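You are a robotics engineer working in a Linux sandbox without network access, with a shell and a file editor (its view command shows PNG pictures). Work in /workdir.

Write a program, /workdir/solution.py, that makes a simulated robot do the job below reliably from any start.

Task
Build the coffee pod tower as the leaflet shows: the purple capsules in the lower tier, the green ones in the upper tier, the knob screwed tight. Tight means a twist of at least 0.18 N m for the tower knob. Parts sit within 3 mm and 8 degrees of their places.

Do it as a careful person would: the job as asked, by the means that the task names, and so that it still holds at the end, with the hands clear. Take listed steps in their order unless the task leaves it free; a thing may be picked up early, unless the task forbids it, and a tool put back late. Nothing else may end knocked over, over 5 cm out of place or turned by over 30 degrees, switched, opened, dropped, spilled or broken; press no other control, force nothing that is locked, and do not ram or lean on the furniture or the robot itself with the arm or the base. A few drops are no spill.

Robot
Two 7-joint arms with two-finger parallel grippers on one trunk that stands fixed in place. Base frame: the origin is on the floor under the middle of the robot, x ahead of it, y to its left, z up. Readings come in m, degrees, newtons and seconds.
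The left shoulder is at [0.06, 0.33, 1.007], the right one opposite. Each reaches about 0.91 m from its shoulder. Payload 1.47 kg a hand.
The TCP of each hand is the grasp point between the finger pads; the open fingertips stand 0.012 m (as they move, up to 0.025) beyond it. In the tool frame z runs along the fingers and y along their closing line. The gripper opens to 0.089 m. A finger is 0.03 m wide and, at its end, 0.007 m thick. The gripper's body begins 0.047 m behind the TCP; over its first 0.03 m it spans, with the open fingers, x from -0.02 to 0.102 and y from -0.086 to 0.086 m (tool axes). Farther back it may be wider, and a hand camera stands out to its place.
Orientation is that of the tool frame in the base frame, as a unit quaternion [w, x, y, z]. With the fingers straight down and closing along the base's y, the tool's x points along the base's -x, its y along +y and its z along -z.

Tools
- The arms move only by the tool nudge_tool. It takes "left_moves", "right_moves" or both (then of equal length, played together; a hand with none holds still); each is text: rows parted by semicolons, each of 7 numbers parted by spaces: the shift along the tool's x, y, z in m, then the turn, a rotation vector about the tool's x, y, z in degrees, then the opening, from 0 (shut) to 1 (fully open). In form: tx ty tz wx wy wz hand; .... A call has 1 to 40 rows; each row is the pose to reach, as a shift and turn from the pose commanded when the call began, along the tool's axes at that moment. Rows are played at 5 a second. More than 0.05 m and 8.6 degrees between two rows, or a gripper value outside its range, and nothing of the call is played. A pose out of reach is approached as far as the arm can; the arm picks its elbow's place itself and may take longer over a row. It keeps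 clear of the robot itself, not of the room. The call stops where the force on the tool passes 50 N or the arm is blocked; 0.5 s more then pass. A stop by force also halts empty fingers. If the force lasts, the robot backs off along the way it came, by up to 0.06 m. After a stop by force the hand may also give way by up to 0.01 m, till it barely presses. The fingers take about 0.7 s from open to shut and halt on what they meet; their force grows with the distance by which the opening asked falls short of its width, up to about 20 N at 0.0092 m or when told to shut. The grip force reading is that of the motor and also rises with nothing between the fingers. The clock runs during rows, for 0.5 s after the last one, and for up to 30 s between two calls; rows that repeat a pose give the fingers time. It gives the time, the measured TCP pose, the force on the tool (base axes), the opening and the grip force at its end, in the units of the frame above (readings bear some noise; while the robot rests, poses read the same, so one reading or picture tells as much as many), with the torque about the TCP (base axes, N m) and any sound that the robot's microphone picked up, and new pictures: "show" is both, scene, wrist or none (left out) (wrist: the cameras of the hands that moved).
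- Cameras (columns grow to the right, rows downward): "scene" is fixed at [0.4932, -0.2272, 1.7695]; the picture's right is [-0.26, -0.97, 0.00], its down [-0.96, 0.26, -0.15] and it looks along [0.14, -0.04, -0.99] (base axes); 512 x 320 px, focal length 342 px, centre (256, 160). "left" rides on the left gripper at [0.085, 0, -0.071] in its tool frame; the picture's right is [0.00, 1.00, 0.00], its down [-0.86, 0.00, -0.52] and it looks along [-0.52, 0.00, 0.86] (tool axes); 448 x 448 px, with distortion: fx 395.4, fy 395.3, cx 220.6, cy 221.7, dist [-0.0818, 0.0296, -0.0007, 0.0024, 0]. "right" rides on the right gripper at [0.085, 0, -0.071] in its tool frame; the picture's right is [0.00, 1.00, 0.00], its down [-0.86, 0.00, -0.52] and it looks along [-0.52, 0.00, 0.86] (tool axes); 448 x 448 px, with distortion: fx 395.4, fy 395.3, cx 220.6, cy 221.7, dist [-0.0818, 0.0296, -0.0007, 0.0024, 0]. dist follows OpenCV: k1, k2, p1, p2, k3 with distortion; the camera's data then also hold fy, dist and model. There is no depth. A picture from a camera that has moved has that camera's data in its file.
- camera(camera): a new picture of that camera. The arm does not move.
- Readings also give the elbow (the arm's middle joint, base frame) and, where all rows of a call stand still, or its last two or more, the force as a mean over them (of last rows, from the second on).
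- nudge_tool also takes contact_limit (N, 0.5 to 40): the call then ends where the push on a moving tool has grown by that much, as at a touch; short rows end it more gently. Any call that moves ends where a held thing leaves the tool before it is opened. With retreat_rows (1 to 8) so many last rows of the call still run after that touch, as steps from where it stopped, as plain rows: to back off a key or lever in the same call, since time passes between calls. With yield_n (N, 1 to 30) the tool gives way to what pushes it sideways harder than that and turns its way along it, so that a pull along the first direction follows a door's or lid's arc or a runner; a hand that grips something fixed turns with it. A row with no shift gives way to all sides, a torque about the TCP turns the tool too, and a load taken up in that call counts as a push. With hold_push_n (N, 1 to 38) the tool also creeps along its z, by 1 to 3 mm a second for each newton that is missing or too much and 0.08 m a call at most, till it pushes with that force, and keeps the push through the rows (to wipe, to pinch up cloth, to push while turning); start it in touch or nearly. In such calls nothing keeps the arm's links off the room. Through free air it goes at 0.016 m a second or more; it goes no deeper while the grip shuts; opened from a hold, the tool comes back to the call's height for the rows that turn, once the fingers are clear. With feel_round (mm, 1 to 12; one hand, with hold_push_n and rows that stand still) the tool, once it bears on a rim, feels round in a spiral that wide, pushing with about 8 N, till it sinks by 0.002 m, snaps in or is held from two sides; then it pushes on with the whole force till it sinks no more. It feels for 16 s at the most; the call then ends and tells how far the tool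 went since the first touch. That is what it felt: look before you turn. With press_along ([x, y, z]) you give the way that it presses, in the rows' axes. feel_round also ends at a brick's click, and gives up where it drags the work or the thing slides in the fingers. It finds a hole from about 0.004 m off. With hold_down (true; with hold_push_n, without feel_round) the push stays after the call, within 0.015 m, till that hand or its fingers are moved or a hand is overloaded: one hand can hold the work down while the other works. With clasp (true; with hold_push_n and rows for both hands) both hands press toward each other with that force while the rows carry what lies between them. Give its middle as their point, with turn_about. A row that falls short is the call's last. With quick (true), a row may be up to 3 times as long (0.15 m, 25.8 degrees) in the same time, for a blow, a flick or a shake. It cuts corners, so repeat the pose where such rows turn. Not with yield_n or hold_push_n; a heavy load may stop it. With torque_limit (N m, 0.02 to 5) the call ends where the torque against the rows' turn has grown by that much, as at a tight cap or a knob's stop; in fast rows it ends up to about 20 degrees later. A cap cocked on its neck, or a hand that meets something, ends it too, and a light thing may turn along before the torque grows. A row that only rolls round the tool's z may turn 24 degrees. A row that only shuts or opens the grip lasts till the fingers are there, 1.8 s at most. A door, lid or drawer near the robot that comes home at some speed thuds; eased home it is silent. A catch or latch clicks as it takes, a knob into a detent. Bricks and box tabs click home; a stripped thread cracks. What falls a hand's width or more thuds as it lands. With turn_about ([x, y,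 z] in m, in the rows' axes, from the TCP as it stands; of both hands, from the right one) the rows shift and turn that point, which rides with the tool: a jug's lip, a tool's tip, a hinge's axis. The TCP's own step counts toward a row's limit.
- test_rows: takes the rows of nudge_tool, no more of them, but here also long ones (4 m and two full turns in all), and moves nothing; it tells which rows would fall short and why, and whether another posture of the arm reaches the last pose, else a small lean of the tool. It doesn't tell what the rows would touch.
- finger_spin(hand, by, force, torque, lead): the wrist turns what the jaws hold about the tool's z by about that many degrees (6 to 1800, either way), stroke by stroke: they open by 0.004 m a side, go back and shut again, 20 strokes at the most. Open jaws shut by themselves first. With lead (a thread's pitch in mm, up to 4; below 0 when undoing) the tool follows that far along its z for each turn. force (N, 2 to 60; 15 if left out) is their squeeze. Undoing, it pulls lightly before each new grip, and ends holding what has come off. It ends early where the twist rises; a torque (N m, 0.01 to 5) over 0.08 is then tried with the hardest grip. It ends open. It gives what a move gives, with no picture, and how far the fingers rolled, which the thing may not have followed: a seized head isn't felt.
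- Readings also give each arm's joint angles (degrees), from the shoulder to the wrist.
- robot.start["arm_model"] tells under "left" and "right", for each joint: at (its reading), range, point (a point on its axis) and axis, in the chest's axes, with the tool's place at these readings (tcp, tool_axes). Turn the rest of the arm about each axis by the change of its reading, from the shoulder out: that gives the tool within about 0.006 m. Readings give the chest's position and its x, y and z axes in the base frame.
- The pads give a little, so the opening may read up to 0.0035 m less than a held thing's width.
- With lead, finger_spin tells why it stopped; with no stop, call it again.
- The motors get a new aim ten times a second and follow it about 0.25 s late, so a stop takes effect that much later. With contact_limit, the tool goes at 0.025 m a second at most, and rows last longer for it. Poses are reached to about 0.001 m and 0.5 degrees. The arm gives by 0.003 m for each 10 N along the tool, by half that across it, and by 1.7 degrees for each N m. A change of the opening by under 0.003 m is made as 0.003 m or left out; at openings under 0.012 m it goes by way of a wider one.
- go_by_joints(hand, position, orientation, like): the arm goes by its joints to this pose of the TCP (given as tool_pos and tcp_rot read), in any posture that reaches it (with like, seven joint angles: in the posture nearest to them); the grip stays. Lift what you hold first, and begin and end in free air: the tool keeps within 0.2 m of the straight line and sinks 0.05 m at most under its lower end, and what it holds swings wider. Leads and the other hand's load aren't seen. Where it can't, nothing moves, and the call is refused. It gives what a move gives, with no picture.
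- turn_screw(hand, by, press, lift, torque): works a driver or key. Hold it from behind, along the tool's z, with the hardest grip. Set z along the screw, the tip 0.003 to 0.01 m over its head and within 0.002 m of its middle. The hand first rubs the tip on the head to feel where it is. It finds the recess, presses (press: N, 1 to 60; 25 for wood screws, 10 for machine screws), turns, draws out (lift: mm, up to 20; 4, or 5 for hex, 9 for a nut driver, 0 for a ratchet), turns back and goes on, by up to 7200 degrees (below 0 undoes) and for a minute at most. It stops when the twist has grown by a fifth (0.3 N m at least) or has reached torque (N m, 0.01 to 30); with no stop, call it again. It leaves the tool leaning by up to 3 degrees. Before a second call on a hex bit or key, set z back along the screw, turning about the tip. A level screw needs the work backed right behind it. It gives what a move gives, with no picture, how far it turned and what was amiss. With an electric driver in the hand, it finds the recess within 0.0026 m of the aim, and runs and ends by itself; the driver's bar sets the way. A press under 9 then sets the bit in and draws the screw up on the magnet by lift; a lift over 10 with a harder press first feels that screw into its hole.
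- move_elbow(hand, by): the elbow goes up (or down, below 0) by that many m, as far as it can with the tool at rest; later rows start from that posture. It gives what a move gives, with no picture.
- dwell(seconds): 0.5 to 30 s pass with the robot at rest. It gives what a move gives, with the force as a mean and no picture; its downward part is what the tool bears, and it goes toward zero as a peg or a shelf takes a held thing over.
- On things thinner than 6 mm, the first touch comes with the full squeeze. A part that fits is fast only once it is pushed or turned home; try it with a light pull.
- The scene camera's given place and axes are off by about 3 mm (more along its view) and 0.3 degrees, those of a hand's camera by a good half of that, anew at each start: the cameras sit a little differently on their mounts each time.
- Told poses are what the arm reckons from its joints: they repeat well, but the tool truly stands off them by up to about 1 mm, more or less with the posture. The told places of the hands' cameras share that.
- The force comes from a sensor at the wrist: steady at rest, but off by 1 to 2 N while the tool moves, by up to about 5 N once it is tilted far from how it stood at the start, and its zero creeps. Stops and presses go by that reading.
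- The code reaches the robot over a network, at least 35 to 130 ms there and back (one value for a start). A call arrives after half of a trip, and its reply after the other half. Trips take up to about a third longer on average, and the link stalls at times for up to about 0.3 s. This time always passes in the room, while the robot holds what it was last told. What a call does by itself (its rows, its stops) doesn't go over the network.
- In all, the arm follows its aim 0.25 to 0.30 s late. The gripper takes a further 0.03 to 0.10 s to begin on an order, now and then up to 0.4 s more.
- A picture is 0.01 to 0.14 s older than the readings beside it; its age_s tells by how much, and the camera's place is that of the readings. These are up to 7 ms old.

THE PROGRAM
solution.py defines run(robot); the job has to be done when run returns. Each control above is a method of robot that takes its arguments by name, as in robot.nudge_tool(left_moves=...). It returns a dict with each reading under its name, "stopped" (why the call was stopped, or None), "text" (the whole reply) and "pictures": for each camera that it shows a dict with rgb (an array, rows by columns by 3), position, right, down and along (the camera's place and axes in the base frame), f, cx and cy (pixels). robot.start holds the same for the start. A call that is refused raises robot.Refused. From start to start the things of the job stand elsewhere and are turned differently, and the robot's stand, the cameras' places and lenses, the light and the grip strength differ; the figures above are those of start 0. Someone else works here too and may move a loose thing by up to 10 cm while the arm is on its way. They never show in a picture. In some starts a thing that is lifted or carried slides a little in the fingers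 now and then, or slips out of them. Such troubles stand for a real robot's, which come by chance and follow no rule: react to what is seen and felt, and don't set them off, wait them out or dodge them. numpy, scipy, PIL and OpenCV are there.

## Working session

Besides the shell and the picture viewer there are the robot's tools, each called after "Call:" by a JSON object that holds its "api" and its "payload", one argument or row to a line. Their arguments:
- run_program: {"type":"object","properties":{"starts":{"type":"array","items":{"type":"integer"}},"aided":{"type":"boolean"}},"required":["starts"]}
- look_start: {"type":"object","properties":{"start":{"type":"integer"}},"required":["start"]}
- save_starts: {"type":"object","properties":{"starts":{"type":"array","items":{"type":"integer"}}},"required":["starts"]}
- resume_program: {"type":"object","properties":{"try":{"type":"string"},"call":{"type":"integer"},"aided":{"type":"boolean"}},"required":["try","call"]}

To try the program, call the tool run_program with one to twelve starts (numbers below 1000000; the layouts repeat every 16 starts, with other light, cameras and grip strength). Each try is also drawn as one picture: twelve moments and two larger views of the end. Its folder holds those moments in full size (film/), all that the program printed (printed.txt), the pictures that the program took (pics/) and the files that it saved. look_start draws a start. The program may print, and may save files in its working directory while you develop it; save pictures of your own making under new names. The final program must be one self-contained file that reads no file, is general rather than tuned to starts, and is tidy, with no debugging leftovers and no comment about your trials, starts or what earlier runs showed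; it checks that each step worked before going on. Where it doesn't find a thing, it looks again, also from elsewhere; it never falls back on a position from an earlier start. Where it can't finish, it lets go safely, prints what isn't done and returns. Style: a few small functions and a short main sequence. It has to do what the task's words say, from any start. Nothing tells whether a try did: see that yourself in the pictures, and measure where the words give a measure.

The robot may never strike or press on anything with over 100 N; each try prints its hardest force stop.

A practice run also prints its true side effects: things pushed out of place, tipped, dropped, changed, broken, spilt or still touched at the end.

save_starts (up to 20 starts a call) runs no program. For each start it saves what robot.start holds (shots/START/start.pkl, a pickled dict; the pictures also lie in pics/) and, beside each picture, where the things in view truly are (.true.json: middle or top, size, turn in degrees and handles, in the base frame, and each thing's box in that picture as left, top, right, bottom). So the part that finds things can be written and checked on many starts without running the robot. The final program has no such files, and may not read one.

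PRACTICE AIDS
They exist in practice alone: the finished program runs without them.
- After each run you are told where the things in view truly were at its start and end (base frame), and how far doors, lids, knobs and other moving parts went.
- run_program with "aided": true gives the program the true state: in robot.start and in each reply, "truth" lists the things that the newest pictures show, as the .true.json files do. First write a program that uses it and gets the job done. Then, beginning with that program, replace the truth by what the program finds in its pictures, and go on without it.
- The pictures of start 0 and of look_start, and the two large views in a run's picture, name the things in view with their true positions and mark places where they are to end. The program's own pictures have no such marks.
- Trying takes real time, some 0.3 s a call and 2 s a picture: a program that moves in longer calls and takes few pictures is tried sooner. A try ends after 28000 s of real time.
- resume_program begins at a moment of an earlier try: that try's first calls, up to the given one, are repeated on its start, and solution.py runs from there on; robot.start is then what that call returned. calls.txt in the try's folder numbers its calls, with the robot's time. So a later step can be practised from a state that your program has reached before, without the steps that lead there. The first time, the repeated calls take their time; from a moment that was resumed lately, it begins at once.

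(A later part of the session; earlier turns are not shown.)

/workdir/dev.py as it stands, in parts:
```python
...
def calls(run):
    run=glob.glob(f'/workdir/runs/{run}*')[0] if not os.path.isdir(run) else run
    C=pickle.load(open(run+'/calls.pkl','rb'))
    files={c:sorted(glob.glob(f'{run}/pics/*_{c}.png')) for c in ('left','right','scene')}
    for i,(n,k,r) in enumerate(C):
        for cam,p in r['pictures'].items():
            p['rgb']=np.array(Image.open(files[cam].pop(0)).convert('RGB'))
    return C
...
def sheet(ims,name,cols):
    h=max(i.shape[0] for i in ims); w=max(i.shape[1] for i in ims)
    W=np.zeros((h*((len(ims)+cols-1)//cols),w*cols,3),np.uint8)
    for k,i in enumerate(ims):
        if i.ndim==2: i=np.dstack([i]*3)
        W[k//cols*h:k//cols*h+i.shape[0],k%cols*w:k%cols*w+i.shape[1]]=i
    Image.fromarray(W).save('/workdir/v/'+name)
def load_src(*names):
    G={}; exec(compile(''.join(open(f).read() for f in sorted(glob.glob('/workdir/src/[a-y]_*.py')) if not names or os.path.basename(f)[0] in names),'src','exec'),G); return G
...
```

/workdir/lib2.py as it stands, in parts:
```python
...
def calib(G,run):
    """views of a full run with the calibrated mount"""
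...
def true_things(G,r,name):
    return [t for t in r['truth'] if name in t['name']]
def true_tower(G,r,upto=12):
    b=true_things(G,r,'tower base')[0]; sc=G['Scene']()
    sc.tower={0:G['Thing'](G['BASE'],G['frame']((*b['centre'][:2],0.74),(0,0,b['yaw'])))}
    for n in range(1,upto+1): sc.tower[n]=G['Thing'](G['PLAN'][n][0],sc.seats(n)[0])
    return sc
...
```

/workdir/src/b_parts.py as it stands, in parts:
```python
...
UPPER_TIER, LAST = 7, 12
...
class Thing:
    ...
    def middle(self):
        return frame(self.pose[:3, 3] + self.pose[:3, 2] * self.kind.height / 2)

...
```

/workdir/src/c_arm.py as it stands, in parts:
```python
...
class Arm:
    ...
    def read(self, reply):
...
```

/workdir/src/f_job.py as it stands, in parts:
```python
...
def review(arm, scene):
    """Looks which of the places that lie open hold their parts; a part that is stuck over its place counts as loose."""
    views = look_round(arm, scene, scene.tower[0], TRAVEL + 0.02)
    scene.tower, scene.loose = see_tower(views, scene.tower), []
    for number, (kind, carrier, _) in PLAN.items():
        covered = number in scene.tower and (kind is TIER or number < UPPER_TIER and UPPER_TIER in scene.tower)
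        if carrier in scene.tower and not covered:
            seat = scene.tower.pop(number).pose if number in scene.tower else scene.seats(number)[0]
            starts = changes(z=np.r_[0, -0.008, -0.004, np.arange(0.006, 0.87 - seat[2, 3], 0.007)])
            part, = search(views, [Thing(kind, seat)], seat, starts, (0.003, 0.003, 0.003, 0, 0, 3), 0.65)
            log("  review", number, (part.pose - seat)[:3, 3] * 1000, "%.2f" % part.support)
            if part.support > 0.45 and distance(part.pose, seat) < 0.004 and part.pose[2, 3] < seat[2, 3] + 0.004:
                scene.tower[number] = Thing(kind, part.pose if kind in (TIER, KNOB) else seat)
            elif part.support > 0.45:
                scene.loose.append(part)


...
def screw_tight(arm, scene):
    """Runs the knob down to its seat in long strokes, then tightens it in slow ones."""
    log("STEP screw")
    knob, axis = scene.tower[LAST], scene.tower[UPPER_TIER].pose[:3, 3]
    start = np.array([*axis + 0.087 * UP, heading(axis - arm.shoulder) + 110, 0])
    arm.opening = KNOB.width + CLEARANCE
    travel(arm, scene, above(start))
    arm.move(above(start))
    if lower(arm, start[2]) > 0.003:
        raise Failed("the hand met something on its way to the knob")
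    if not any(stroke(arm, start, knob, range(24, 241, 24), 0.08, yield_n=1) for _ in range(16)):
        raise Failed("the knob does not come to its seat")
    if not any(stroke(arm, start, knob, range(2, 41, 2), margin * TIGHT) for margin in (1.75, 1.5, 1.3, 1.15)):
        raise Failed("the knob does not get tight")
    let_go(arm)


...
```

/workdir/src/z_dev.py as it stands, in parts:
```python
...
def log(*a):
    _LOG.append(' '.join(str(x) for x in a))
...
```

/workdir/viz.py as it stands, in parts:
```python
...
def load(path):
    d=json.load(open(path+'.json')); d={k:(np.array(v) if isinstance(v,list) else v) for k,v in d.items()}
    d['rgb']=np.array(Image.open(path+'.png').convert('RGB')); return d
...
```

```bash
cd /workdir && cat mv.py; for s in 9 12 5 11; do echo == $s; python3 mv.py 025_start$s | head -8 | cut -c1-200; done; sed -n '/^#8[0-9] /,/^#108/p' runs/025_start13/log.txt | cut -c1-250 | head -50
```

```text
# which things moved while not held, by call
import sys,pickle,numpy as np
for run in sys.argv[1:]:
    C=pickle.load(open(f'/workdir/runs/{run}/calls.pkl','rb')); prev=ph=None; print('==',run)
    for i,(n,k,r) in enumerate(C):
        if 'truth' not in r or not r['truth']: continue
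        if 'torque_limit' in k: break
        T=[t for t in r['truth'] if any(w in t['name'] for w in('pod t','capsule','spacer','knob')) and 'leaf' not in t['name']]
        if prev is not None and n!='camera' and 'right_tool_pos' in r and len(T)==len(prev):
            for a,b in zip(prev,T):
                d=np.array(b['centre'])-a['centre']
                held=min(np.linalg.norm((np.array(r[s+'_tool_pos'])-b['centre'])[:2]) for s in('left','right'))<0.03 and r['right_gripper_force']+r['left_gripper_force']>2
                if a['name']==b['name'] and (np.linalg.norm(d)>0.006 or abs(a['tilt']-b['tilt'])>8) and not held:
                    print(i,a['name'],a['centre'],'->',b['centre'],'tilt',b['tilt'],'hand',ph,'->',r['right_tool_pos'],r['right_width'],(r['stopped'] or '')[:60])
        prev=T; ph=r.get('right_tool_pos',ph)
== 9
== 025_start9
168 green coffee capsule [0.589, -0.39, 0.762] -> [0.575, -0.417, 0.762] tilt 0 hand [0.5905, -0.3878, 0.8386] -> [0.5902, -0.3881, 0.7942] 0.0636 
288 purple coffee capsule [0.679, -0.221, 0.779] -> [0.655, -0.133, 0.795] tilt 1 hand [0.6429, -0.1847, 0.9024] -> [0.6434, -0.1843, 0.9179] 0.03 
288 purple coffee capsule [0.606, -0.221, 0.779] -> [0.692, -0.197, 0.794] tilt 1 hand [0.6429, -0.1847, 0.9024] -> [0.6434, -0.1843, 0.9179] 0.03 
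288 purple coffee capsule [0.679, -0.147, 0.779] -> [0.591, -0.169, 0.796] tilt 1 hand [0.6429, -0.1847, 0.9024] -> [0.6434, -0.1843, 0.9179] 0.03 
288 purple coffee capsule [0.605, -0.147, 0.779] -> [0.627, -0.233, 0.795] tilt 1 hand [0.6429, -0.1847, 0.9024] -> [0.6434, -0.1843, 0.9179] 0.03 
288 green coffee capsule [0.606, -0.223, 0.841] -> [0.694, -0.196, 0.856] tilt 1 hand [0.6429, -0.1847, 0.9024] -> [0.6434, -0.1843, 0.9179] 0.03 
288 green coffee capsule [0.679, -0.147, 0.841] -> [0.592, -0.17, 0.858] tilt 1 hand [0.6429, -0.1847, 0.9024] -> [0.6434, -0.1843, 0.9179] 0.03 
== 12
== 025_start12
324 purple coffee capsule [0.605, -0.277, 0.779] -> [0.592, -0.196, 0.811] tilt 1 hand [0.5647, -0.2428, 0.9014] -> [0.5652, -0.2426, 0.933] 0.0296 
324 purple coffee capsule [0.526, -0.208, 0.779] -> [0.536, -0.285, 0.81] tilt 1 hand [0.5647, -0.2428, 0.9014] -> [0.5652, -0.2426, 0.933] 0.0296 
324 purple coffee capsule [0.53, -0.283, 0.779] -> [0.609, -0.269, 0.81] tilt 1 hand [0.5647, -0.2428, 0.9014] -> [0.5652, -0.2426, 0.933] 0.0296 
324 purple coffee capsule [0.6, -0.205, 0.779] -> [0.521, -0.212, 0.811] tilt 1 hand [0.5647, -0.2428, 0.9014] -> [0.5652, -0.2426, 0.933] 0.0296 
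324 green coffee capsule [0.525, -0.21, 0.841] -> [0.538, -0.286, 0.872] tilt 1 hand [0.5647, -0.2428, 0.9014] -> [0.5652, -0.2426, 0.933] 0.0296 
324 green coffee capsule [0.531, -0.283, 0.841] -> [0.609, -0.268, 0.872] tilt 1 hand [0.5647, -0.2428, 0.9014] -> [0.5652, -0.2426, 0.933] 0.0296 
324 green coffee capsule [0.604, -0.277, 0.841] -> [0.592, -0.197, 0.873] tilt 1 hand [0.5647, -0.2428, 0.9014] -> [0.5652, -0.2426, 0.933] 0.0296 
== 5
== 025_start5
== 11
== 025_start11
74 purple coffee capsule [0.508, -0.038, 0.762] -> [0.574, -0.045, 0.762] tilt 0 hand [0.5071, -0.0371, 0.9397] -> [0.5084, -0.0391, 0.8391] 0.0632 
#80 nudge 5 t 136.9 [0.5723, -0.1087, 0.9403] [-100, -44, 103, 96, 43, 76, 29] ey -0.131 F -0.4 w 0.0639 
#81 camera right
  tower shift [-0.1526  0.2073] -0.2 0.80
  seated [0.1603 0.0855] 0.2 0.92
STEP purple capsule
#82 nudge 13 t 141.3 [0.3883, -0.1465, 0.9401] [-35, -32, 58, 136, 29, 65, -43] ey -0.2181 F 0.1 w 0.0639 
#83 nudge 4 t 142.8 [0.389, -0.147, 0.839] [-47, -21, 76, 145, 30, 44, -41] ey -0.228 F 0.1 w 0.0639 
#84 camera right
  pick look purple capsule [ 0.3889 -0.1479  0.74  ] shift [ 0.0058 -0.4225] 0.82
#85 move_ right -0.04 t 144.6 [0.3893, -0.1471, 0.839] [-54, -37, 82, 143, 48, 54, -54] ey -0.1619 F -0.3 w 0.0639 
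#86 nudge 2 t 145.6 [0.3888, -0.1483, 0.8391] [-54, -37, 82, 143, 48, 54, -54] ey -0.1631 F -0.1 w 0.0639 
  grasp [ 0.3889 -0.1479  0.794  47.6279  0.    ]
#87 nudge 12 3 t 148.6 [0.3887, -0.148, 0.7942] [-63, -36, 95, 144, 53, 47, -57] ey -0.152 F 0.0 w 0.0639 
#88 nudge 1 t 149.6 [0.3886, -0.1478, 0.7943] [-63, -36, 95, 144, 53, 47, -57] ey -0.1501 F 0.2 w 0.05 
#89 nudge 10 t 152.5 [0.5677, -0.184, 0.9407] [-103, -31, 107, 104, 32, 69, -63] ey -0.1799 F -0.3 w 0.0491 
#90 camera right
  in hand [-0.2569 -0.0319  0.8052] [0.     0.0734 0.2441] 0.83
  tower shift [ 0.2584 -0.3211] 0.1 0.84
  place [ 0.5681 -0.1839  0.8102 56.6118 -0.0734]
#91 nudge 5 t 154.2 [0.5677, -0.1835, 0.8345] [-109, -39, 117, 111, 42, 57, -68] ey -0.152 F -0.3 w 0.0491 
#92 nudge 7 3 t 156.3 [0.5684, -0.1841, 0.8155] [-110, -41, 119, 111, 45, 55, -70] ey -0.1468 F 0.6 w 0.0491 ["stopped in row 7 (right hand): the force on the tool changed by as much as was asked; the commanded pose now lies on the row's line, as far
  gap 0.005304841743982381
#93 nudge 5 4 2 [-0.002, -0.001, 1.0] t 173.5 [0.5672, -0.1823, 0.8153] [-110, -42, 118, 111, 45, 56, -72] ey -0.1449 F 5.0 w 0.0491 ['the right tool went since the first touch: [-0.0015, 0.0013, 0.0]']
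#94 nudge 2 3 t 174.5 [0.5669, -0.1826, 0.8154] [-110, -42, 118, 111, 45, 56, -71] ey -0.1449 F 1.2 w 0.0491 ["stopped in row 2 (right hand): the force on the tool changed by as much as was asked; the commanded pose now lies on the row's line, as far
  gap 0.005204841743982392
#95 nudge 5 4 2 [-0.001, 0.002, 1.0] t 191.5 [0.5632, -0.1811, 0.8154] [-108, -42, 117, 112, 46, 56, -72] ey -0.142 F 3.9 w 0.0491 ['the right tool went since the first touch: [-0.004, 0.0013, -0.0001]']
#96 nudge 2 3 t 192.5 [0.5631, -0.181, 0.8155] [-108, -42, 117, 112, 46, 56, -72] ey -0.142 F 0.3 w 0.0491 ["stopped in row 2 (right hand): the force on the tool changed by as much as was asked; the commanded pose now lies on the row's line, as far a
  gap 0.005304841743982381
#97 nudge 2 t 193.6 [0.5627, -0.1801, 0.8183] [-108, -41, 117, 112, 45, 56, -75] ey -0.1449 F -0.2 w 0.0491 
#98 nudge 5 4 2 [0.001, 0.003, 1.0] t 211.2 [0.5599, -0.1796, 0.8152] [-108, -41, 117, 113, 45, 56, -77] ey -0.1431 F 2.6 w 0.0491 ['the right tool went since the first touch: [-0.0035, 0.0004, 0.0]']
#99 nudge 2 3 t 212.1 [0.5598, -0.1795, 0.8152] [-108, -41, 117, 113, 46, 55, -77] ey -0.1431 F 1.0 w 0.0491 ["stopped in row 2 (right hand): the force on the tool changed by as much as was asked; the commanded pose now lies on the row's line, as far
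  gap 0.005004841743982414
#100 nudge 3 t 213.4 [0.5593, -0.1796, 0.8184] [-106, -43, 115, 112, 47, 57, -66] ey -0.137 F -0.4 w 0.0491 
#101 nudge 5 4 2 [-0.002, 0.004, 1.0] t 231.0 [0.5588, -0.1789, 0.8151] [-106, -44, 114, 113, 48, 57, -65] ey -0.1342 F 4.7 w 0.0491 ['the right tool went since the first touch: [-0.0009, 0.0009, -0.0001]']
#102 nudge 2 3 t 232.1 [0.5589, -0.1786, 0.8152] [-106, -44, 115, 113, 48, 57, -65] ey -0.134 F 1.1 w 0.0491 ["stopped in row 2 (right hand): the force on the tool changed by as much as was asked; the commanded pose now lies on the row's line, as far
  gap 0.005004841743982414
#103 nudge 3 t 233.3 [0.559, -0.1772, 0.8176] [-108, -41, 117, 112, 46, 56, -80] ey -0.143 F -0.2 w 0.0491 
#104 nudge 5 4 2 [-0.004, 0.009, 1.0] t 250.7 [0.555, -0.1768, 0.8152] [-106, -41, 116, 114, 46, 55, -82] ey -0.1421 F 2.5 w 0.0491 ['the right tool went since the first touch: [-0.0042, 0.0008, -0.0001]']
#105 nudge 2 3 t 251.6 [0.5549, -0.1771, 0.8153] [-106, -41, 116, 114, 46, 55, -81] ey -0.142 F -0.3 w 0.0491 ["stopped in row 2 (right hand): the force on the tool changed by as much as was asked; the commanded pose now lies on the row's line, as fa
  gap 0.005104841743982403
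#106 nudge 4 t 253.1 [0.553, -0.1761, 0.8176] [-104, -44, 113, 114, 49, 58, -61] ey -0.13 F -0.2 w 0.0491 
#107 nudge 5 4 2 [-0.004, 0.0, 1.0] t 270.5 [0.5491, -0.1756, 0.8151] [-103, -44, 112, 115, 50, 57, -61] ey -0.129 F 3.1 w 0.0491 ['the right tool went since the first touch: [-0.0044, 0.0005, -0.0001]']
FAILED the purple capsule does not go into its place
#108 nudge 10 t 273.1 [0.387, -0.1504, 0.9385] [-46, -43, 64, 136, 40, 72, -54] ey -0.1649 F -0.4 w 0.0491 Traceback (most recent call last):
  File "/workdir/mv.py", line 14, in <module>
    print(i,a['name'],a['centre'],'->',b['centre'],'tilt',b['tilt'],'hand',ph,'->',r['right_tool_pos'],r['right_width'],(r['stopped'] or '')[:60])
    ~~~~~^^^^^^^^^^^^^^^^^^^^^^^^^^^^^^^^^^^^^^^^^^^^^^^^^^^^^^^^^^^^^^^^^^^^^^^^^^^^^^^^^^^^^^^^^^^^^^^^^^^^^^^^^^^^^^^^^^^^^^^^^^^^^^^^^^^^^^^^^
BrokenPipeError: [Errno 32] Broken pipe
Traceback (most recent call last):
  File "/workdir/mv.py", line 14, in <module>
    print(i,a['name'],a['centre'],'->',b['centre'],'tilt',b['tilt'],'hand',ph,'->',r['right_tool_pos'],r['right_width'],(r['stopped'] or '')[:60])
    ~~~~~^^^^^^^^^^^^^^^^^^^^^^^^^^^^^^^^^^^^^^^^^^^^^^^^^^^^^^^^^^^^^^^^^^^^^^^^^^^^^^^^^^^^^^^^^^^^^^^^^^^^^^^^^^^^^^^^^^^^^^^^^^^^^^^^^^^^^^^^^
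BrokenPipeError: [Errno 32] Broken pipe
```

```bash
cd /workdir && cat > tr.py <<'E'
# truth of the things near the hand, per call:  tr.py RUN FIRST LAST [word]
import sys,pickle,numpy as np
C=pickle.load(open(f'/workdir/runs/{sys.argv[1]}/calls.pkl','rb')); hand=None
for i,(n,k,r) in enumerate(C):
    hand=np.array(r.get('right_tool_pos',hand))
    if int(sys.argv[2])<=i<=int(sys.argv[3]) and r.get('truth'):
        w=sys.argv[4] if len(sys.argv)>4 else None
        T=[t for t in r['truth'] if (w in t['name'] if w else np.linalg.norm((np.array(t['centre'])-hand)[:2])<0.02)]
        print(i,n[:5],hand,'F',r.get('right_wrist_force'),'w',r.get('right_width'),[(t['name'][:12],t['centre'],t.get('yaw'),t.get('tilt')) for t in T])
E
python3 tr.py 025_start13 87 95 | cut -c1-220; sed -n '/^#15[89] /,/^#167/p' runs/025_start13/log.txt | cut -c1-260 | head -20;  python3 tr.py 025_start13 155 166 | cut -c1-220
```

```text
87 nudge [ 0.3887 -0.148   0.7942] F [-0.1, 0.2, 0.0] w 0.0639 [('purple coffe', [0.39, -0.147, 0.762], 67.0, 0)]
88 nudge [ 0.3886 -0.1478  0.7943] F [0.1, 0.0, 0.2] w 0.05 [('purple coffe', [0.389, -0.147, 0.762], 67.0, 0)]
89 nudge [ 0.5677 -0.184   0.9407] F [-0.1, 0.0, -0.3] w 0.0491 [('purple coffe', [0.568, -0.183, 0.909], 69.0, 0)]
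90 camer [ 0.5677 -0.184   0.9407] F None w None [('purple coffe', [0.568, -0.183, 0.909], 69.0, 0)]
91 nudge [ 0.5677 -0.1835  0.8345] F [0.0, 0.3, -0.3] w 0.0491 [('purple coffe', [0.569, -0.182, 0.799], 68.0, 0)]
92 nudge [ 0.5684 -0.1841  0.8155] F [-0.3, -0.1, 0.6] w 0.0491 [('purple coffe', [0.569, -0.183, 0.779], 68.0, 0)]
93 nudge [ 0.5672 -0.1823  0.8153] F [-1.3, 0.0, 5.0] w 0.0491 [('purple coffe', [0.568, -0.181, 0.779], 69.0, 0)]
94 nudge [ 0.5669 -0.1826  0.8154] F [-0.5, 0.0, 1.2] w 0.0491 [('purple coffe', [0.568, -0.181, 0.779], 69.0, 0)]
95 nudge [ 0.5632 -0.1811  0.8154] F [0.4, -0.9, 3.9] w 0.0491 [('purple coffe', [0.564, -0.18, 0.779], 69.0, 0)]
#158 nudge 1 t 366.9 [0.3894, -0.1481, 0.7943] [-64, -28, 96, 145, 45, 41, -46] ey -0.18 F 0.2 w 0.05 
#159 move_ right -0.027 t 368.1 [0.3896, -0.1482, 0.7944] [-63, -37, 94, 144, 55, 48, -53] ey -0.1471 F 0.2 w 0.05 
#160 nudge 12 t 371.1 [0.6475, -0.1194, 0.9394] [-120, -52, 112, 74, 46, 83, -22] ey -0.1449 F 0.1 w 0.05 
#161 camera right
  in hand [-0.4363 -0.0042  1.0144] [-0.     -0.139   0.6531] 0.84
  tower shift [-8.5652 -3.2274] -8.9 0.67
  place [ 0.6427 -0.1303  0.81    9.1291  0.139 ]
#162 move_ right 0.019 t 372.6 [0.6472, -0.1191, 0.9395] [-123, -46, 121, 75, 38, 79, -19] ey -0.162 F 0.1 w 0.05 
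#163 nudge 6 t 374.4 [0.6461, -0.1295, 0.8473] [-122, -51, 123, 86, 45, 67, -15] ey -0.144 F 18.4 w 0.0496 
FAILED the right hand fell short of its pose
#164 nudge 7 t 376.4 [0.4863, -0.1337, 0.9302] [-76, -18, 96, 120, 20, 61, -22] ey -0.226 F 0.1 w 0.0496 
FAILED the right hand fell short of its pose
#165 move_ right -0.034 t 377.5 [0.4872, -0.1336, 0.9302] [-76, -32, 90, 118, 36, 67, -33] ey -0.165 F 0.0 w 0.0496 
#166 nudge 5 t 379.1 [0.3889, -0.148, 0.9398] [-43, -39, 62, 136, 37, 70, -44] ey -0.182 F 0.0 w 0.0491 
#167 nudge 4 t 380.6 [0.3896, -0.1483, 0.8442] [-52, -33, 80, 143, 43, 52, -46] ey -0.179 F 0.3 w 0.0491 
155 camer [ 0.3897 -0.1476  0.839 ] F None w None [('purple coffe', [0.39, -0.147, 0.762], 59.0, 0)]
156 nudge [ 0.3894 -0.148   0.8386] F [-0.1, 0.5, -0.1] w 0.0639 [('purple coffe', [0.39, -0.147, 0.762], 59.0, 0)]
157 nudge [ 0.3894 -0.1478  0.7941] F [-0.6, 0.3, 0.3] w 0.0639 [('purple coffe', [0.39, -0.147, 0.762], 59.0, 0)]
158 nudge [ 0.3894 -0.1481  0.7943] F [0.0, 0.3, 0.2] w 0.05 [('purple coffe', [0.39, -0.147, 0.762], 59.0, 0)]
159 move_ [ 0.3896 -0.1482  0.7944] F [-0.3, 0.2, 0.2] w 0.05 [('purple coffe', [0.391, -0.147, 0.762], 59.0, 0)]
160 nudge [ 0.6475 -0.1194  0.9394] F [-0.1, 0.1, 0.1] w 0.05 [('purple coffe', [0.648, -0.119, 0.908], 36.0, 1), ('purple coffe', [0.643, -0.129, 0.779], 52.0, 0)]
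161 camer [ 0.6475 -0.1194  0.9394] F None w None [('purple coffe', [0.648, -0.119, 0.908], 36.0, 1), ('purple coffe', [0.643, -0.129, 0.779], 52.0, 0)]
162 move_ [ 0.6472 -0.1191  0.9395] F [-0.4, 0.2, 0.1] w 0.05 [('purple coffe', [0.648, -0.119, 0.908], 36.0, 1), ('purple coffe', [0.643, -0.129, 0.779], 52.0, 0)]
163 nudge [ 0.6461 -0.1295  0.8473] F [-1.5, 0.3, 18.4] w 0.0496 [('purple coffe', [0.646, -0.129, 0.824], 25.0, 0), ('purple coffe', [0.645, -0.129, 0.779], 52.0, 0)]
164 nudge [ 0.4863 -0.1337  0.9302] F [-0.2, 0.1, 0.1] w 0.0496 [('purple coffe', [0.486, -0.134, 0.907], 46.0, 1)]
165 move_ [ 0.4872 -0.1336  0.9302] F [-0.2, 0.1, 0.0] w 0.0496 [('purple coffe', [0.487, -0.134, 0.907], 46.0, 1)]
166 nudge [ 0.3889 -0.148   0.9398] F [0.1, 0.3, 0.0] w 0.0491 [('purple coffe', [0.389, -0.148, 0.916], 55.0, 1)]
```

```bash
cd /workdir && python3 tr.py 025_start9 281 297 knob | cut -c1-220; sed -n '/^#282 /,/^#289/p' runs/025_start9/log.txt | cut -c1-200 | head -20; python3 tr.py 025_start12 205 217 knob | cut -c1-200;  python3 tr.py 025_start5 229 235 | cut -c1-200
```

```text
281 nudge [ 0.6445 -0.1851  0.9182] F [-0.2, -0.4, -0.4] w 0.03 [('tower knob', [0.644, -0.185, 0.89], -105.0, 1)]
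282 nudge [ 0.6446 -0.1853  0.9071] F [-0.1, 0.3, 0.6] w 0.03 [('tower knob', [0.644, -0.186, 0.879], -105.0, 1)]
283 nudge [ 0.6436 -0.1831  0.9034] F [2.6, 0.6, 3.5] w 0.03 [('tower knob', [0.643, -0.183, 0.875], -105.0, 0)]
284 nudge [ 0.6436 -0.1831  0.9034] F [2.0, 0.5, 3.4] w 0.03 [('tower knob', [0.643, -0.183, 0.875], -105.0, 0)]
285 nudge [ 0.643  -0.1848  0.9025] F [1.5, -1.2, 3.6] w 0.03 [('tower knob', [0.642, -0.184, 0.874], 122.0, 0)]
286 nudge [ 0.643  -0.1847  0.9025] F [2.9, -1.8, 0.7] w 0.03 [('tower knob', [0.642, -0.184, 0.874], 122.0, 0)]
287 move_ [ 0.6429 -0.1847  0.9024] F [2.5, -2.0, 0.8] w 0.03 [('tower knob', [0.642, -0.184, 0.874], 122.0, 0)]
288 nudge [ 0.6434 -0.1843  0.9179] F [0.3, 0.0, -8.0] w 0.03 [('tower knob', [0.643, -0.184, 0.89], -105.0, 1)]
289 nudge [ 0.6437 -0.1834  0.9039] F [-0.1, -0.2, -7.7] w 0.03 [('tower knob', [0.643, -0.183, 0.876], -105.0, 0)]
290 nudge [ 0.6428 -0.1834  0.9038] F [-0.1, -0.3, -7.6] w 0.03 [('tower knob', [0.642, -0.182, 0.876], 122.0, 0)]
291 nudge [ 0.6431 -0.1831  0.9051] F [0.2, -0.4, -8.0] w 0.03 [('tower knob', [0.642, -0.182, 0.877], 122.0, 0)]
292 nudge [ 0.6438 -0.1853  0.9187] F [0.1, -0.6, -7.8] w 0.03 [('tower knob', [0.643, -0.185, 0.891], -105.0, 0)]
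293 nudge [ 0.6439 -0.186   0.903 ] F [-0.1, -0.5, -7.3] w 0.03 [('tower knob', [0.643, -0.186, 0.875], -105.0, 0)]
294 nudge [ 0.6433 -0.185   0.9026] F [-0.7, 0.1, -6.5] w 0.03 [('tower knob', [0.643, -0.184, 0.874], 122.0, 0)]
295 nudge [ 0.6433 -0.1851  0.905 ] F [-0.2, -0.1, -7.5] w 0.03 [('tower knob', [0.643, -0.184, 0.877], 122.0, 0)]
296 nudge [ 0.5396 -0.0184  0.9389] F [0.4, -0.6, -7.4] w 0.03 [('tower knob', [0.539, -0.018, 0.911], -118.0, 0)]
297 move_ [ 0.5397 -0.0182  0.9393] F [0.2, -0.1, -7.3] w 0.03 [('tower knob', [0.539, -0.018, 0.911], -118.0, 0)]
#282 nudge 4 3 t 496.9 [0.6446, -0.1853, 0.9071] [-122, -48, 115, 85, 43, 75, -85] ey -0.1569 F 0.6 w 0.03 ["stopped in row 4 (right hand): the force on the tool changed by as much as was asked; the c
  gap 0.0029804802193011968
#283 nudge 5 4 2 [0.01, 0.003, 1.0] t 514.1 [0.6436, -0.1831, 0.9034] [-121, -48, 115, 85, 44, 76, -85] ey -0.1551 F 3.5 w 0.03 ['the right tool went since the first touch: [-0.0009, 0.0023, -0.0038]'
#284 nudge 1 3 t 514.9 [0.6436, -0.1831, 0.9034] [-121, -48, 115, 85, 44, 76, -85] ey -0.1551 F 3.4 w 0.03 
  gap -0.0007195197806988398
#285 nudge 20 t 519.6 [0.643, -0.1848, 0.9025] [-116, -61, 98, 85, 60, 85, 41] ey -0.1189 F 3.6 w 0.03 
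  turned [  0.643   -0.1848   0.9025 -58.6656  -0.0561] 4.0
#286 nudge 3 t 520.8 [0.643, -0.1847, 0.9025] [-116, -61, 98, 85, 60, 85, 41] ey -0.119 F 0.7 w 0.03 
  pulled [  0.643   -0.1847   0.9025 -58.6656  -0.0561] 1.1
  place [ 0.6442 -0.1847  0.9041 73.9992 -0.2421]
#287 move_ right 0.055 t 522.0 [0.6429, -0.1847, 0.9024] [-122, -46, 118, 87, 41, 73, 49] ey -0.1629 F 0.8 w 0.03 
#288 nudge 19 t 526.5 [0.6434, -0.1843, 0.9179] [-135, -34, 139, 86, 24, 69, -74] ey -0.2149 F -8.0 w 0.03 
#289 nudge 4 3 t 527.9 [0.6437, -0.1834, 0.9039] [-134, -35, 139, 89, 24, 66, -74] ey -0.212 F -7.7 w 0.03 
205 nudge [ 0.5991 -0.207   0.939 ] F [-0.2, 0.5, -0.5] w 0.0495 [('tower knob', [0.398, -0.447, 0.755], 35.0, 90)]
206 camer [ 0.5991 -0.207   0.939 ] F None w None [('tower knob', [0.398, -0.447, 0.755], 35.0, 90)]
207 nudge [ 0.5997 -0.2043  0.8982] F [0.0, 0.0, 0.1] w 0.0495 [('tower knob', [0.398, -0.447, 0.755], 35.0, 90)]
208 nudge [ 0.5998 -0.2044  0.8732] F [-0.4, -0.2, 2.1] w 0.0495 [('tower knob', [0.398, -0.447, 0.755], 35.0, 90)]
209 nudge [ 0.5995 -0.2044  0.8715] F [-0.2, 0.0, -0.2] w 0.0636 [('tower knob', [0.398, -0.447, 0.755], 35.0, 90)]
210 nudge [ 0.6001 -0.2045  0.9406] F [-0.1, -0.1, -0.1] w 0.0636 [('tower knob', [0.398, -0.447, 0.755], 35.0, 90)]
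211 camer [ 0.6001 -0.2045  0.9406] F None w None [('tower knob', [0.398, -0.447, 0.755], 35.0, 90)]
212 nudge [ 0.5365 -0.2483  0.9398] F [0.2, 0.0, -0.4] w 0.0437 [('tower knob', [0.398, -0.447, 0.755], 35.0, 90)]
213 move_ [ 0.537  -0.2492  0.9403] F [-0.1, 0.0, 0.0] w 0.0437 [('tower knob', [0.398, -0.447, 0.755], 35.0, 90)]
214 nudge [ 0.3915 -0.447   0.9394] F [-0.1, 0.3, 0.2] w 0.0437 [('tower knob', [0.398, -0.447, 0.755], 35.0, 90)]
215 move_ [ 0.3918 -0.4469  0.9396] F [0.1, 0.2, -0.1] w 0.0437 [('tower knob', [0.398, -0.447, 0.755], 35.0, 90)]
216 nudge [ 0.3905 -0.4457  0.8351] F [0.2, -0.2, -0.2] w 0.0437 [('tower knob', [0.398, -0.447, 0.755], 35.0, 90)]
217 camer [ 0.3905 -0.4457  0.8351] F None w None [('tower knob', [0.398, -0.447, 0.755], 35.0, 90)]
229 camer [ 0.5686 -0.249   0.9401] F None w None [('purple coffe', [0.569, -0.249, 0.779], -70.0, 0), ('green coffee', [0.57, -0.249, 0.841], 54.0, 0)]
230 nudge [ 0.5121 -0.2406  0.9402] F [-0.5, -0.1, 0.6] w 0.0637 [('purple coffe', [0.497, -0.231, 0.779], -75.0, 0), ('green coffee', [0.497, -0.231, 0.841], 2.0, 0)]
231 move_ [ 0.5123 -0.2402  0.9405] F [-0.4, 0.4, 0.3] w 0.0637 [('purple coffe', [0.497, -0.231, 0.779], -75.0, 0), ('green coffee', [0.497, -0.231, 0.841], 2.0, 0)]
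232 nudge [ 0.3698 -0.2522  0.9407] F [-1.3, -0.3, 0.2] w 0.0637 [('green coffee', [0.374, -0.257, 0.762], 90.0, 0)]
233 nudge [ 0.3694 -0.2516  0.815 ] F [-1.2, -0.6, 0.8] w 0.0637 [('green coffee', [0.374, -0.257, 0.762], 90.0, 0)]
234 camer [ 0.3694 -0.2516  0.815 ] F None w None [('green coffee', [0.374, -0.257, 0.762], 90.0, 0)]
235 nudge [ 0.3693 -0.2515  0.9395] F [-1.2, -0.4, 0.5] w 0.0637 [('green coffee', [0.374, -0.257, 0.762], 90.0, 0)]
```

```bash
cd /workdir && grep -h "stock" runs/025_start5/log.txt runs/025_start12/log.txt | cut -c1-520; grep -h "pick look" runs/025_start5/log.txt | sed -n '11,13p'; grep -h "pick look tower\|pick look knob" runs/025_start12/log.txt; cat dev.py | head -70; ls runs/025_start5 runs/025_start5/pics | head -20
```

```text
  stock -0.462 [('lea', 731, -81, 1, 0.73), ('lab', 509, 164, 1, 0.56), ('tie', 601, -380, 1, 0.63), ('tie', 594, -8, 1, 0.59), ('pur', 350, 33, 1, 0.68), ('pur', 319, -406, 1, 0.58), ('pur', 348, -93, 1, 0.51), ('pur', 398, -381, 1, 0.49), ('gre', 367, 132, 1, 0.66), ('gre', 432, -56, 1, 0.63), ('gre', 369, -259, -1, 0.55), ('gre', 380, -179, 1, 0.49), ('kno', 654, -198, 0, 0.65), ('spa', 319, -244, 1, 0.75)]
  stock -0.464 [('lea', 731, -82, 1, 0.72), ('lab', 510, 164, 1, 0.53), ('gre', 373, -258, 1, 0.5), ('kno', 472, -335, 0, 0.76)]
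  stock -0.51 [('lea', 808, -153, 1, 0.72), ('lab', 559, 115, 1, 0.58), ('tie', 696, -383, 1, 0.66), ('tie', 705, -71, 1, 0.64), ('pur', 450, -146, 1, 0.71), ('pur', 531, -17, 1, 0.68), ('pur', 346, -255, 1, 0.66), ('pur', 543, -366, 1, 0.55), ('gre', 400, 64, 1, 0.75), ('gre', 744, -203, 1, 0.63), ('gre', 451, -372, 1, 0.62), ('gre', 527, -469, 1, 0.58), ('kno', 391, -447, 1, 0.65), ('spa', 372, -127, 1, 0.78)]
  stock -0.51 [('lea', 808, -145, 1, 0.85), ('lab', 560, 115, 1, 0.66), ('kno', 394, -443, 0, 0.62)]
  pick look green capsule [0.3677 0.1321 0.74  ] shift [ 0.2432 -0.3552] 0.83
  pick look green capsule [ 0.3691 -0.2596  0.74  ] shift [ 0.2371 -0.3532] 0.33
  pick look green capsule [ 0.3737 -0.2579  0.74  ] shift [0.4985 0.5231] 0.82
  pick look knob [ 0.396  -0.4462  0.74  ] shift [5.2147 0.3443] 0.43
  pick look knob [ 0.415  -0.4362  0.755 ] shift [ 12.5751 -13.0944] 0.61
  pick look knob [ 0.4165 -0.4353  0.755 ] shift [1.5066 0.953 ] 0.79
  pick look knob [ 0.4455 -0.098   0.755 ] shift [ 3.4906 -2.0171] 0.78
  pick look knob [ 0.4453 -0.0977  0.755 ] shift [-0.2041  0.3287] 0.75
  pick look knob [ 0.4412 -0.0963  0.74  ] shift [-0.8197 -0.287 ] 0.77
import pickle,glob,os,numpy as np,cv2
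from PIL import Image
np.set_printoptions(precision=4,suppress=True,linewidth=200)
def calls(run):
    run=glob.glob(f'/workdir/runs/{run}*')[0] if not os.path.isdir(run) else run
    C=pickle.load(open(run+'/calls.pkl','rb'))
    files={c:sorted(glob.glob(f'{run}/pics/*_{c}.png')) for c in ('left','right','scene')}
    for i,(n,k,r) in enumerate(C):
        for cam,p in r['pictures'].items():
            p['rgb']=np.array(Image.open(files[cam].pop(0)).convert('RGB'))
    return C
def shots(run):
    out=[]; last={}
    for i,(n,k,r) in enumerate(calls(run)):
        last={**last,**r,'call':i}
        if n=='camera': out.append(last)
    return out
def truth(replies):
    out=[]
    for r in replies:
        for t in r.get('truth',[]):
            if not any(o['name']==t['name'] and o['centre']==t['centre'] for o in out): out.append(t)
    return out
def sheet(ims,name,cols):
    h=max(i.shape[0] for i in ims); w=max(i.shape[1] for i in ims)
    W=np.zeros((h*((len(ims)+cols-1)//cols),w*cols,3),np.uint8)
    for k,i in enumerate(ims):
        if i.ndim==2: i=np.dstack([i]*3)
        W[k//cols*h:k//cols*h+i.shape[0],k%cols*w:k%cols*w+i.shape[1]]=i
    Image.fromarray(W).save('/workdir/v/'+name)
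def load_src(*names):
    G={}; exec(compile(''.join(open(f).read() for f in sorted(glob.glob('/workdir/src/[a-y]_*.py')) if not names or os.path.basename(f)[0] in names),'src','exec'),G); return G
RUNS=['011_start2','011_start4']+[f'012_start{s}' for s in (0,5,6,7,9,13,15)]
import types
def view(G,r,arm=None,cam='right',w=None):
    rob=types.SimpleNamespace(start={**START,**r},camera=lambda camera:r)
    A=G['Arm'](rob,cam)
    if w: A.width=w
    v=G['View'](A)
    if arm is not None: v.arm=arm
    return v
START=pickle.load(open('/workdir/shots/0/start.pkl','rb'))
def views(G,S):
    V=[view(G,r,cam=next(iter(r['pictures']))) for r in S]
    for v in V:
        if v.arm.side=='right': v.arm=V[0].arm
    return V
NAMES={'base':'BASE','tier':'TIER','purple':'PURPLE','green':'GREEN','spacer':'SPACER','knob':'KNOB','tower leaflet':'LEAFLET','feeder':'FEEDER'}
def overlay(G,v,things,size=400,pad=12,gamma=1):
    P,N,St=G['outline'](v,[s for t in things for s in t.solids]); uv=v.project(P)
    allp=v.project(np.vstack([c for t in things for _,c in t.solids])).clip(0,448)
    m=(allp.min(0)+allp.max(0))/2; h=(allp.max(0)-allp.min(0)).max()/2+pad; S=size/2/h
    im=cv2.warpAffine((255*(v.rgb.clip(0,255)/255)**gamma).astype(np.uint8),np.array([[S,0,(h-m[0])*S],[0,S,(h-m[1])*S]]),(size,size),flags=cv2.INTER_CUBIC)
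    if len(P):
        off,w=G['find_edges'](v,uv,N,St,3)
        for p,o,ww in zip((uv-m+h)*S,off,w): cv2.circle(im,tuple(np.round(p*16).astype(int)),20,(0,255,0) if abs(o)<1.2 and ww>0.5 else (255,0,0),-1,cv2.LINE_AA,4)
    return im
def calibrated(G,run):
    S=shots(run); V=views(G,S); T=truth(S); Thing,fit,BASE,frame,UP=(G[k] for k in('Thing','fit','BASE','frame','UP'))
    b=Thing(BASE,G['candidates'](V[:6],BASE)[0][1]); ms=(0.002,0.002,0.002,0.2,0.2,0.2)
    b=fit(V,[b],(0.01,0.01,0,0,0,0),mount_spread=ms)[0]
    b=max([fit(V[6:],[Thing(BASE,b.pose@frame(turn=UP*a))],(0.001,0.001,0,0,0,10),reaches=(3,3,2,2))[0] for a in range(0,90,15)],key=lambda t:t.support)
    return V,T,fit(V,[b],(0.01,0.01,0,0,0,5),reaches=(3,3,2,2),mount_spread=ms)[0]
runs/025_start5:
calls.pkl
calls.txt
film
film.png
log.txt
pics
printed.txt
solution.py

runs/025_start5/pics:
000_left.json
000_left.png
000_right.json
000_right.png
000_scene.json
000_scene.png
008_right.json
008_right.png
010_right.json
```

```bash
cd /workdir && cat lib2.py; cat sub.py; grep -n "review\|camera" runs/025_start13/log.txt | sed -n '20,40p' | cut -c1-80
```

```text
from dev import *
import pickle,os,re
def calib(G,run):
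    """views of a full run with the calibrated mount"""
    S=shots(run); V=views(G,S)
    f=f'/workdir/v/{run}.mount.pkl'
    if os.path.exists(f): V[0].arm.mount,base=pickle.load(open(f,'rb'))
    else:
        lr=G['look_round']; G['look_round']=lambda *a:V[6:10]; sc=G['Scene']()
        G['find_base'](V[0].arm,sc,V[:6]); G['look_round']=lr; base=sc.tower[0].pose
        pickle.dump((V[0].arm.mount,base),open(f,'wb'))
    return S,V,base
def true_things(G,r,name):
    return [t for t in r['truth'] if name in t['name']]
def true_tower(G,r,upto=12):
    b=true_things(G,r,'tower base')[0]; sc=G['Scene']()
    sc.tower={0:G['Thing'](G['BASE'],G['frame']((*b['centre'][:2],0.74),(0,0,b['yaw'])))}
    for n in range(1,upto+1): sc.tower[n]=G['Thing'](G['PLAN'][n][0],sc.seats(n)[0])
    return sc
R13=[f'013_start{s}' for s in (0,2,5,6,7,9)]
R18=[f'018_start{s}' for s in (0,1,3,4,6,8)]
def sub(f,*pairs):
    f='/workdir/src/'+f; s=open(f).read()
    for a,b in pairs:
        assert s.count(a)==1,(f,a,s.count(a))
        s=s.replace(a,b)
    open(f,'w').write(s)
114:#84 camera right
122:#90 camera right
165:#123 camera right
169:#127 camera right
173:#131 camera right
176:#134 camera right
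178:#136 camera right
181:#139 camera right
185:#143 camera right
187:#145 camera right
189:#147 camera right
192:#150 camera right
194:  review 2 [ -1.9289  -1.9395 -12.123 ] 0.29
195:  review 3 [ 0.2355 -0.0805  1.2058] 0.89
196:  review 4 [-0.1616  2.1242 -9.7312] 0.25
197:  review 5 [-2.1338 -0.7458 -8.4478] 0.21
198:  review 6 [ 1.0941 -0.3604 35.2185] 0.37
205:#155 camera right
213:#161 camera right
239:#182 camera right
241:#184 camera right
```

```bash
cd /workdir && cat > e1.py <<'E'
import sys,time
from lib2 import *
G=load_src(); G['log']=lambda *a:None
Thing,frame,UP,changes,search,fit=(G[k] for k in 'Thing frame UP changes search fit'.split())
rng=np.random.default_rng(0)
def sets(run):
    S,V,base=calib(G,run); L=open(f'runs/{run}/log.txt').read().split('\n'); out=[]
    for i,l in enumerate(L):
        if l.startswith('  tower shift') and L[i+1].startswith('  review'):
            c=int(L[i-1].split()[0][1:]); k=[s['call'] for s in S].index(c); out.append((S[k],V[k-3:k+1],V[k-9:k-3]))
    return out
cases=[('025_start13',0,[0,1,2,3]),('025_start11',0,[0,1,2]),('025_start5',0,range(11)),('025_start15',1,range(13)),('025_start12',0,range(12))]
for run,k,nums in cases:
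    r,vs,sv=sets(run)[k]
    sc=true_tower(G,r); 
    t1=[t for t in true_things(G,r,'purple') if t['centre'][2]>0.77]
    best=None
    for a in range(4):
        T={n:Thing(t.kind,sc.tower[0].pose@frame(turn=UP*90*a)@np.linalg.inv(sc.tower[0].pose)@t.pose) for n,t in sc.tower.items() if n in nums}
        f=fit(vs,T.values(),T[0].pose,(0.003,0.003,0,0,0,2))
        if best is None or f[0].support>best[0].support: best=f
    T=dict(zip(nums,best)); print(run,'true support %.2f'%best[0].support,'base only in survey %.2f'%G['settle'](sv,G['BASE'],T[0].pose).support,'off %.2f'%G['settle'](sv,G['BASE'],T[0].pose@frame((0.04,0.03,0))).support)
    for name,spread,reaches in (('old',(0.003,0.003,0,0,0,2),(10,7,5,3,3)),('wide',(0.01,0.01,0,0,0,10),(24,24,16,16,10,7,5,3,3))):
        res=[];t0=time.time()
        for d,y in ((.006,0),(.012,0),(.018,0),(.024,0),(0,8),(0,16),(0,24),(.008,10),(.012,17),(.016,20)):
            a=rng.uniform(0,6.28); ch=frame((d*np.cos(a),d*np.sin(a),0),UP*y*rng.choice([-1,1]))
            f=search(vs,T.values(),T[0].pose,ch[None],spread,reaches=reaches)[0]
            res.append('%.2f%s'%(f.support,'+' if G['distance'](f.pose,T[0].pose)<0.002 and abs(G['heading'](f.pose[:3,0])-G['heading'](T[0].pose[:3,0]))<3 else '-'))
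        print('  ',name,' '.join(res),'%.2fs'%((time.time()-t0)/10))
E
OMP_NUM_THREADS=1 timeout 550 python3 e1.py
```

```text
025_start13 true support 0.65 base only in survey 0.53 off 0.29
   old 0.33- 0.24- 0.19- 0.17- 0.38- 0.23- 0.17- 0.27- 0.21- 0.20- 0.24s
   wide 0.65+ 0.65+ 0.65+ 0.20- 0.65+ 0.65+ 0.22- 0.65+ 0.23- 0.25- 0.49s
025_start11 true support 0.81 base only in survey 0.57 off 0.34
   old 0.80+ 0.25- 0.20- 0.18- 0.46- 0.28- 0.23- 0.28- 0.24- 0.23- 0.20s
   wide 0.81+ 0.81+ 0.80+ 0.20- 0.81+ 0.81+ 0.25- 0.81+ 0.80+ 0.23- 0.41s
025_start5 true support 0.63 base only in survey 0.51 off 0.24
   old 0.29- 0.18- 0.17- 0.17- 0.30- 0.18- 0.17- 0.31- 0.18- 0.17- 0.86s
   wide 0.63+ 0.63+ 0.17- 0.19- 0.63+ 0.63+ 0.18- 0.63+ 0.20- 0.19- 1.73s
025_start15 true support 0.48 base only in survey 0.37 off 0.23
   old 0.26- 0.16- 0.15- 0.13- 0.26- 0.17- 0.15- 0.19- 0.17- 0.14- 1.10s
   wide 0.48+ 0.48+ 0.15- 0.14- 0.48+ 0.19- 0.15- 0.48+ 0.27- 0.27- 2.09s
025_start12 true support 0.68 base only in survey 0.53 off 0.35
   old 0.31- 0.20- 0.20- 0.19- 0.31- 0.21- 0.19- 0.24- 0.20- 0.19- 1.07s
   wide 0.68+ 0.68+ 0.20- 0.18- 0.68+ 0.22- 0.19- 0.68+ 0.21- 0.30- 2.02s
```

```bash
cd /workdir && cat > e2.py <<'E'
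import sys,time
from lib2 import *
G=load_src(); G['log']=lambda *a:None
Thing,frame,UP,changes,search,fit,heading=(G[k] for k in 'Thing frame UP changes search fit heading'.split())
rng=np.random.default_rng(0)
for run in sys.argv[1:]:
    S,V,base=calib(G,run); L=open(f'runs/{run}/log.txt').read().split('\n'); n=0; R=[]
    for i,l in enumerate(L):
        if l.startswith('FAILED') or l.startswith('STEP screw'): break
        if l.startswith('STEP'): n+=1
        if l.startswith('  tower shift'):
            held=L[i-1].startswith('  in hand'); c=int(L[i-1-held].split()[0][1:]); k=[s['call'] for s in S].index(c); r,v=S[k],V[k]
            sc=true_tower(G,r); kind=G['PLAN'][n][0]
            if held:
                t=min(true_things(G,r,kind.name.split()[0] if kind.name!='tier' else 'tier'),key=lambda t:-t['centre'][2])
                v.hidden=Thing(kind,frame(np.array(t['centre'])-UP*kind.height/2,UP*t['yaw'])).solids
            nums=range(n+1-held); cand=[]
            for a in range(4):
                T=[Thing(t.kind,sc.tower[0].pose@frame(turn=UP*90*a)@np.linalg.inv(sc.tower[0].pose)@t.pose) for m,t in sc.tower.items() if m in nums]
                cand.append((abs(G['wrap'](heading(T[0].pose[:3,0])-heading(base[:3,0]))),a,T))
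            T=min(cand)[2]; ch=frame((*rng.normal(0,0.001,2),0),UP*rng.normal(0,1.5)); row=[]
            for spread,reaches in (((0.003,0.003,0,0,0,2),(10,7,5,3,3)),((0.01,0.01,0,0,0,10),(24,24,16,16,10,7,5,3,3)),((0.006,0.006,0,0,0,5),(24,24,16,10,7,5,3,3))):
                f=search([v],T,T[0].pose,ch[None],spread,reaches=reaches)[0]
                row+=[G['distance'](f.pose,T[0].pose)*1000,abs(G['wrap'](heading(f.pose[:3,0])-heading(T[0].pose[:3,0]))),f.support]
            R.append(row)
            if max(row[3],row[6])>row[0]+0.7 or max(row[4],row[7])>row[1]+1.5: print('   ',c,n,held,np.round(row,2))
    R=np.array(R); print(run,len(R),'mean',R.mean(0).round(2),'max',R.max(0).round(1)[[0,1,3,4,6,7]],'min sup',R.min(0)[[2,5,8]].round(2),flush=True)
E
(OMP_NUM_THREADS=1 timeout 550 python3 e2.py 025_start5 025_start15 025_start2 > v/a.txt &  OMP_NUM_THREADS=1 timeout 550 python3 e2.py 025_start12 025_start14 025_start10 > v/b.txt; wait); cat v/a.txt v/b.txt
```

```text
    50 1 True [0.13 1.01 0.94 0.07 3.24 0.92 0.11 2.02 0.93]
    185 7 False [1.12 0.09 0.39 0.77 1.79 0.6  0.77 1.78 0.6 ]
025_start5 20 mean [0.6  0.62 0.59 0.6  0.89 0.61 0.6  0.83 0.61] max [1.1 1.4 1.1 3.2 1.1 2. ] min sup [0.39 0.39 0.39]
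    135 7 True [0.9  2.26 0.55 3.14 0.98 0.67 3.15 0.99 0.68]
    197 11 True [1.96 0.11 0.33 2.84 0.02 0.37 2.84 0.01 0.37]
025_start15 24 mean [1.56 0.92 0.61 1.66 0.75 0.63 1.66 0.84 0.63] max [2.5 2.5 3.1 1.5 3.1 2.3] min sup [0.21 0.37 0.37]
    44 1 True [1.17 0.31 0.92 1.15 2.23 0.93 1.16 1.6  0.93]
025_start2 24 mean [1.19 0.61 0.65 1.2  0.71 0.66 1.2  0.69 0.66] max [2.1 1.2 2.1 2.2 2.1 1.6] min sup [0.5 0.5 0.5]
025_start12 22 mean [0.46 1.42 0.66 0.46 1.48 0.66 0.46 1.49 0.66] max [1.  2.5 1.  2.5 1.  2.5] min sup [0.44 0.44 0.44]
    107 5 True [0.25 0.68 0.31 0.43 3.28 0.5  0.45 3.25 0.5 ]
    199 11 True [1.1  0.64 0.36 0.65 2.94 0.38 0.62 2.83 0.38]
025_start14 24 mean [0.73 2.19 0.62 0.72 2.5  0.63 0.72 2.48 0.63] max [2.6 3.1 2.5 3.3 2.5 3.2] min sup [0.31 0.38 0.38]
025_start10 24 mean [1.58 0.54 0.72 1.53 0.49 0.72 1.52 0.49 0.72] max [2.9 2.3 2.1 1.8 2.1 1.7] min sup [0.58 0.63 0.63]
```

```bash
cd /workdir && cat > e3.py <<'E'
import sys,time
from lib2 import *
G=load_src(); G['log']=lambda *a:None
Thing,frame,UP,changes,search,fit,heading,YAWS=(G[k] for k in 'Thing frame UP changes search fit heading YAWS'.split())
WIDE=(24,24,16,16,10,7,5,3,3)
def hyp(views,kind,place,reaches):
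    out=[]
    for name,rest,starts in (('stand',np.eye(4),changes(yaw=kind.guesses)),('lie',kind.on_side,YAWS[::3]),('head',frame(UP*kind.height,(0,180,0)),YAWS[:1])):
        t,=search(views,[Thing(kind,place@rest)],place,starts,reaches=reaches); out.append('%s %.2f %s'%(name,t.support,np.round(t.middle[:2,3]*1000).astype(int)))
    return ' | '.join(out)
ims=[]
for run,c,kind,xy in (('025_start5',234,'GREEN',(0.369,-0.259)),('025_start12',217,'KNOB',(0.391,-0.447))):
    S,V,base=calib(G,run); k=[s['call'] for s in S].index(c); kind=G[kind]; place=frame((*xy,0.74))
    for nm,vs in (('low',[V[k]]),('survey',V[:6])):
        for reaches in ((10,7,5,3,3),WIDE): print(run,nm,len(reaches),hyp(vs,kind,place,reaches))
    ims+=[V[k].rgb.clip(0,255).astype(np.uint8)]+[V[j].rgb.clip(0,255).astype(np.uint8) for j in (0,5)]
sheet(ims,'a.png',3)
E
OMP_NUM_THREADS=1 timeout 550 python3 e3.py
```

```text
025_start5 low 5 stand 0.33 [ 369 -259] | lie 0.23 [ 364 -266] | head 0.27 [ 369 -260]
025_start5 low 9 stand 0.75 [ 374 -259] | lie 0.25 [ 371 -259] | head 0.33 [ 373 -261]
025_start5 survey 5 stand 0.45 [ 373 -258] | lie 0.45 [ 361 -259] | head 0.55 [ 369 -259]
025_start5 survey 9 stand 0.48 [ 374 -258] | lie 0.47 [ 373 -261] | head 0.55 [ 369 -259]
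025_start12 low 5 stand 0.39 [ 391 -447] | lie 0.45 [ 399 -444] | head 0.33 [ 391 -446]
025_start12 low 9 stand 0.44 [ 395 -442] | lie 0.69 [ 398 -449] | head 0.36 [ 391 -445]
025_start12 survey 5 stand 0.63 [ 391 -447] | lie 0.57 [ 398 -447] | head 0.61 [ 389 -450]
025_start12 survey 9 stand 0.63 [ 391 -447] | lie 0.73 [ 399 -449] | head 0.58 [ 389 -450]
```

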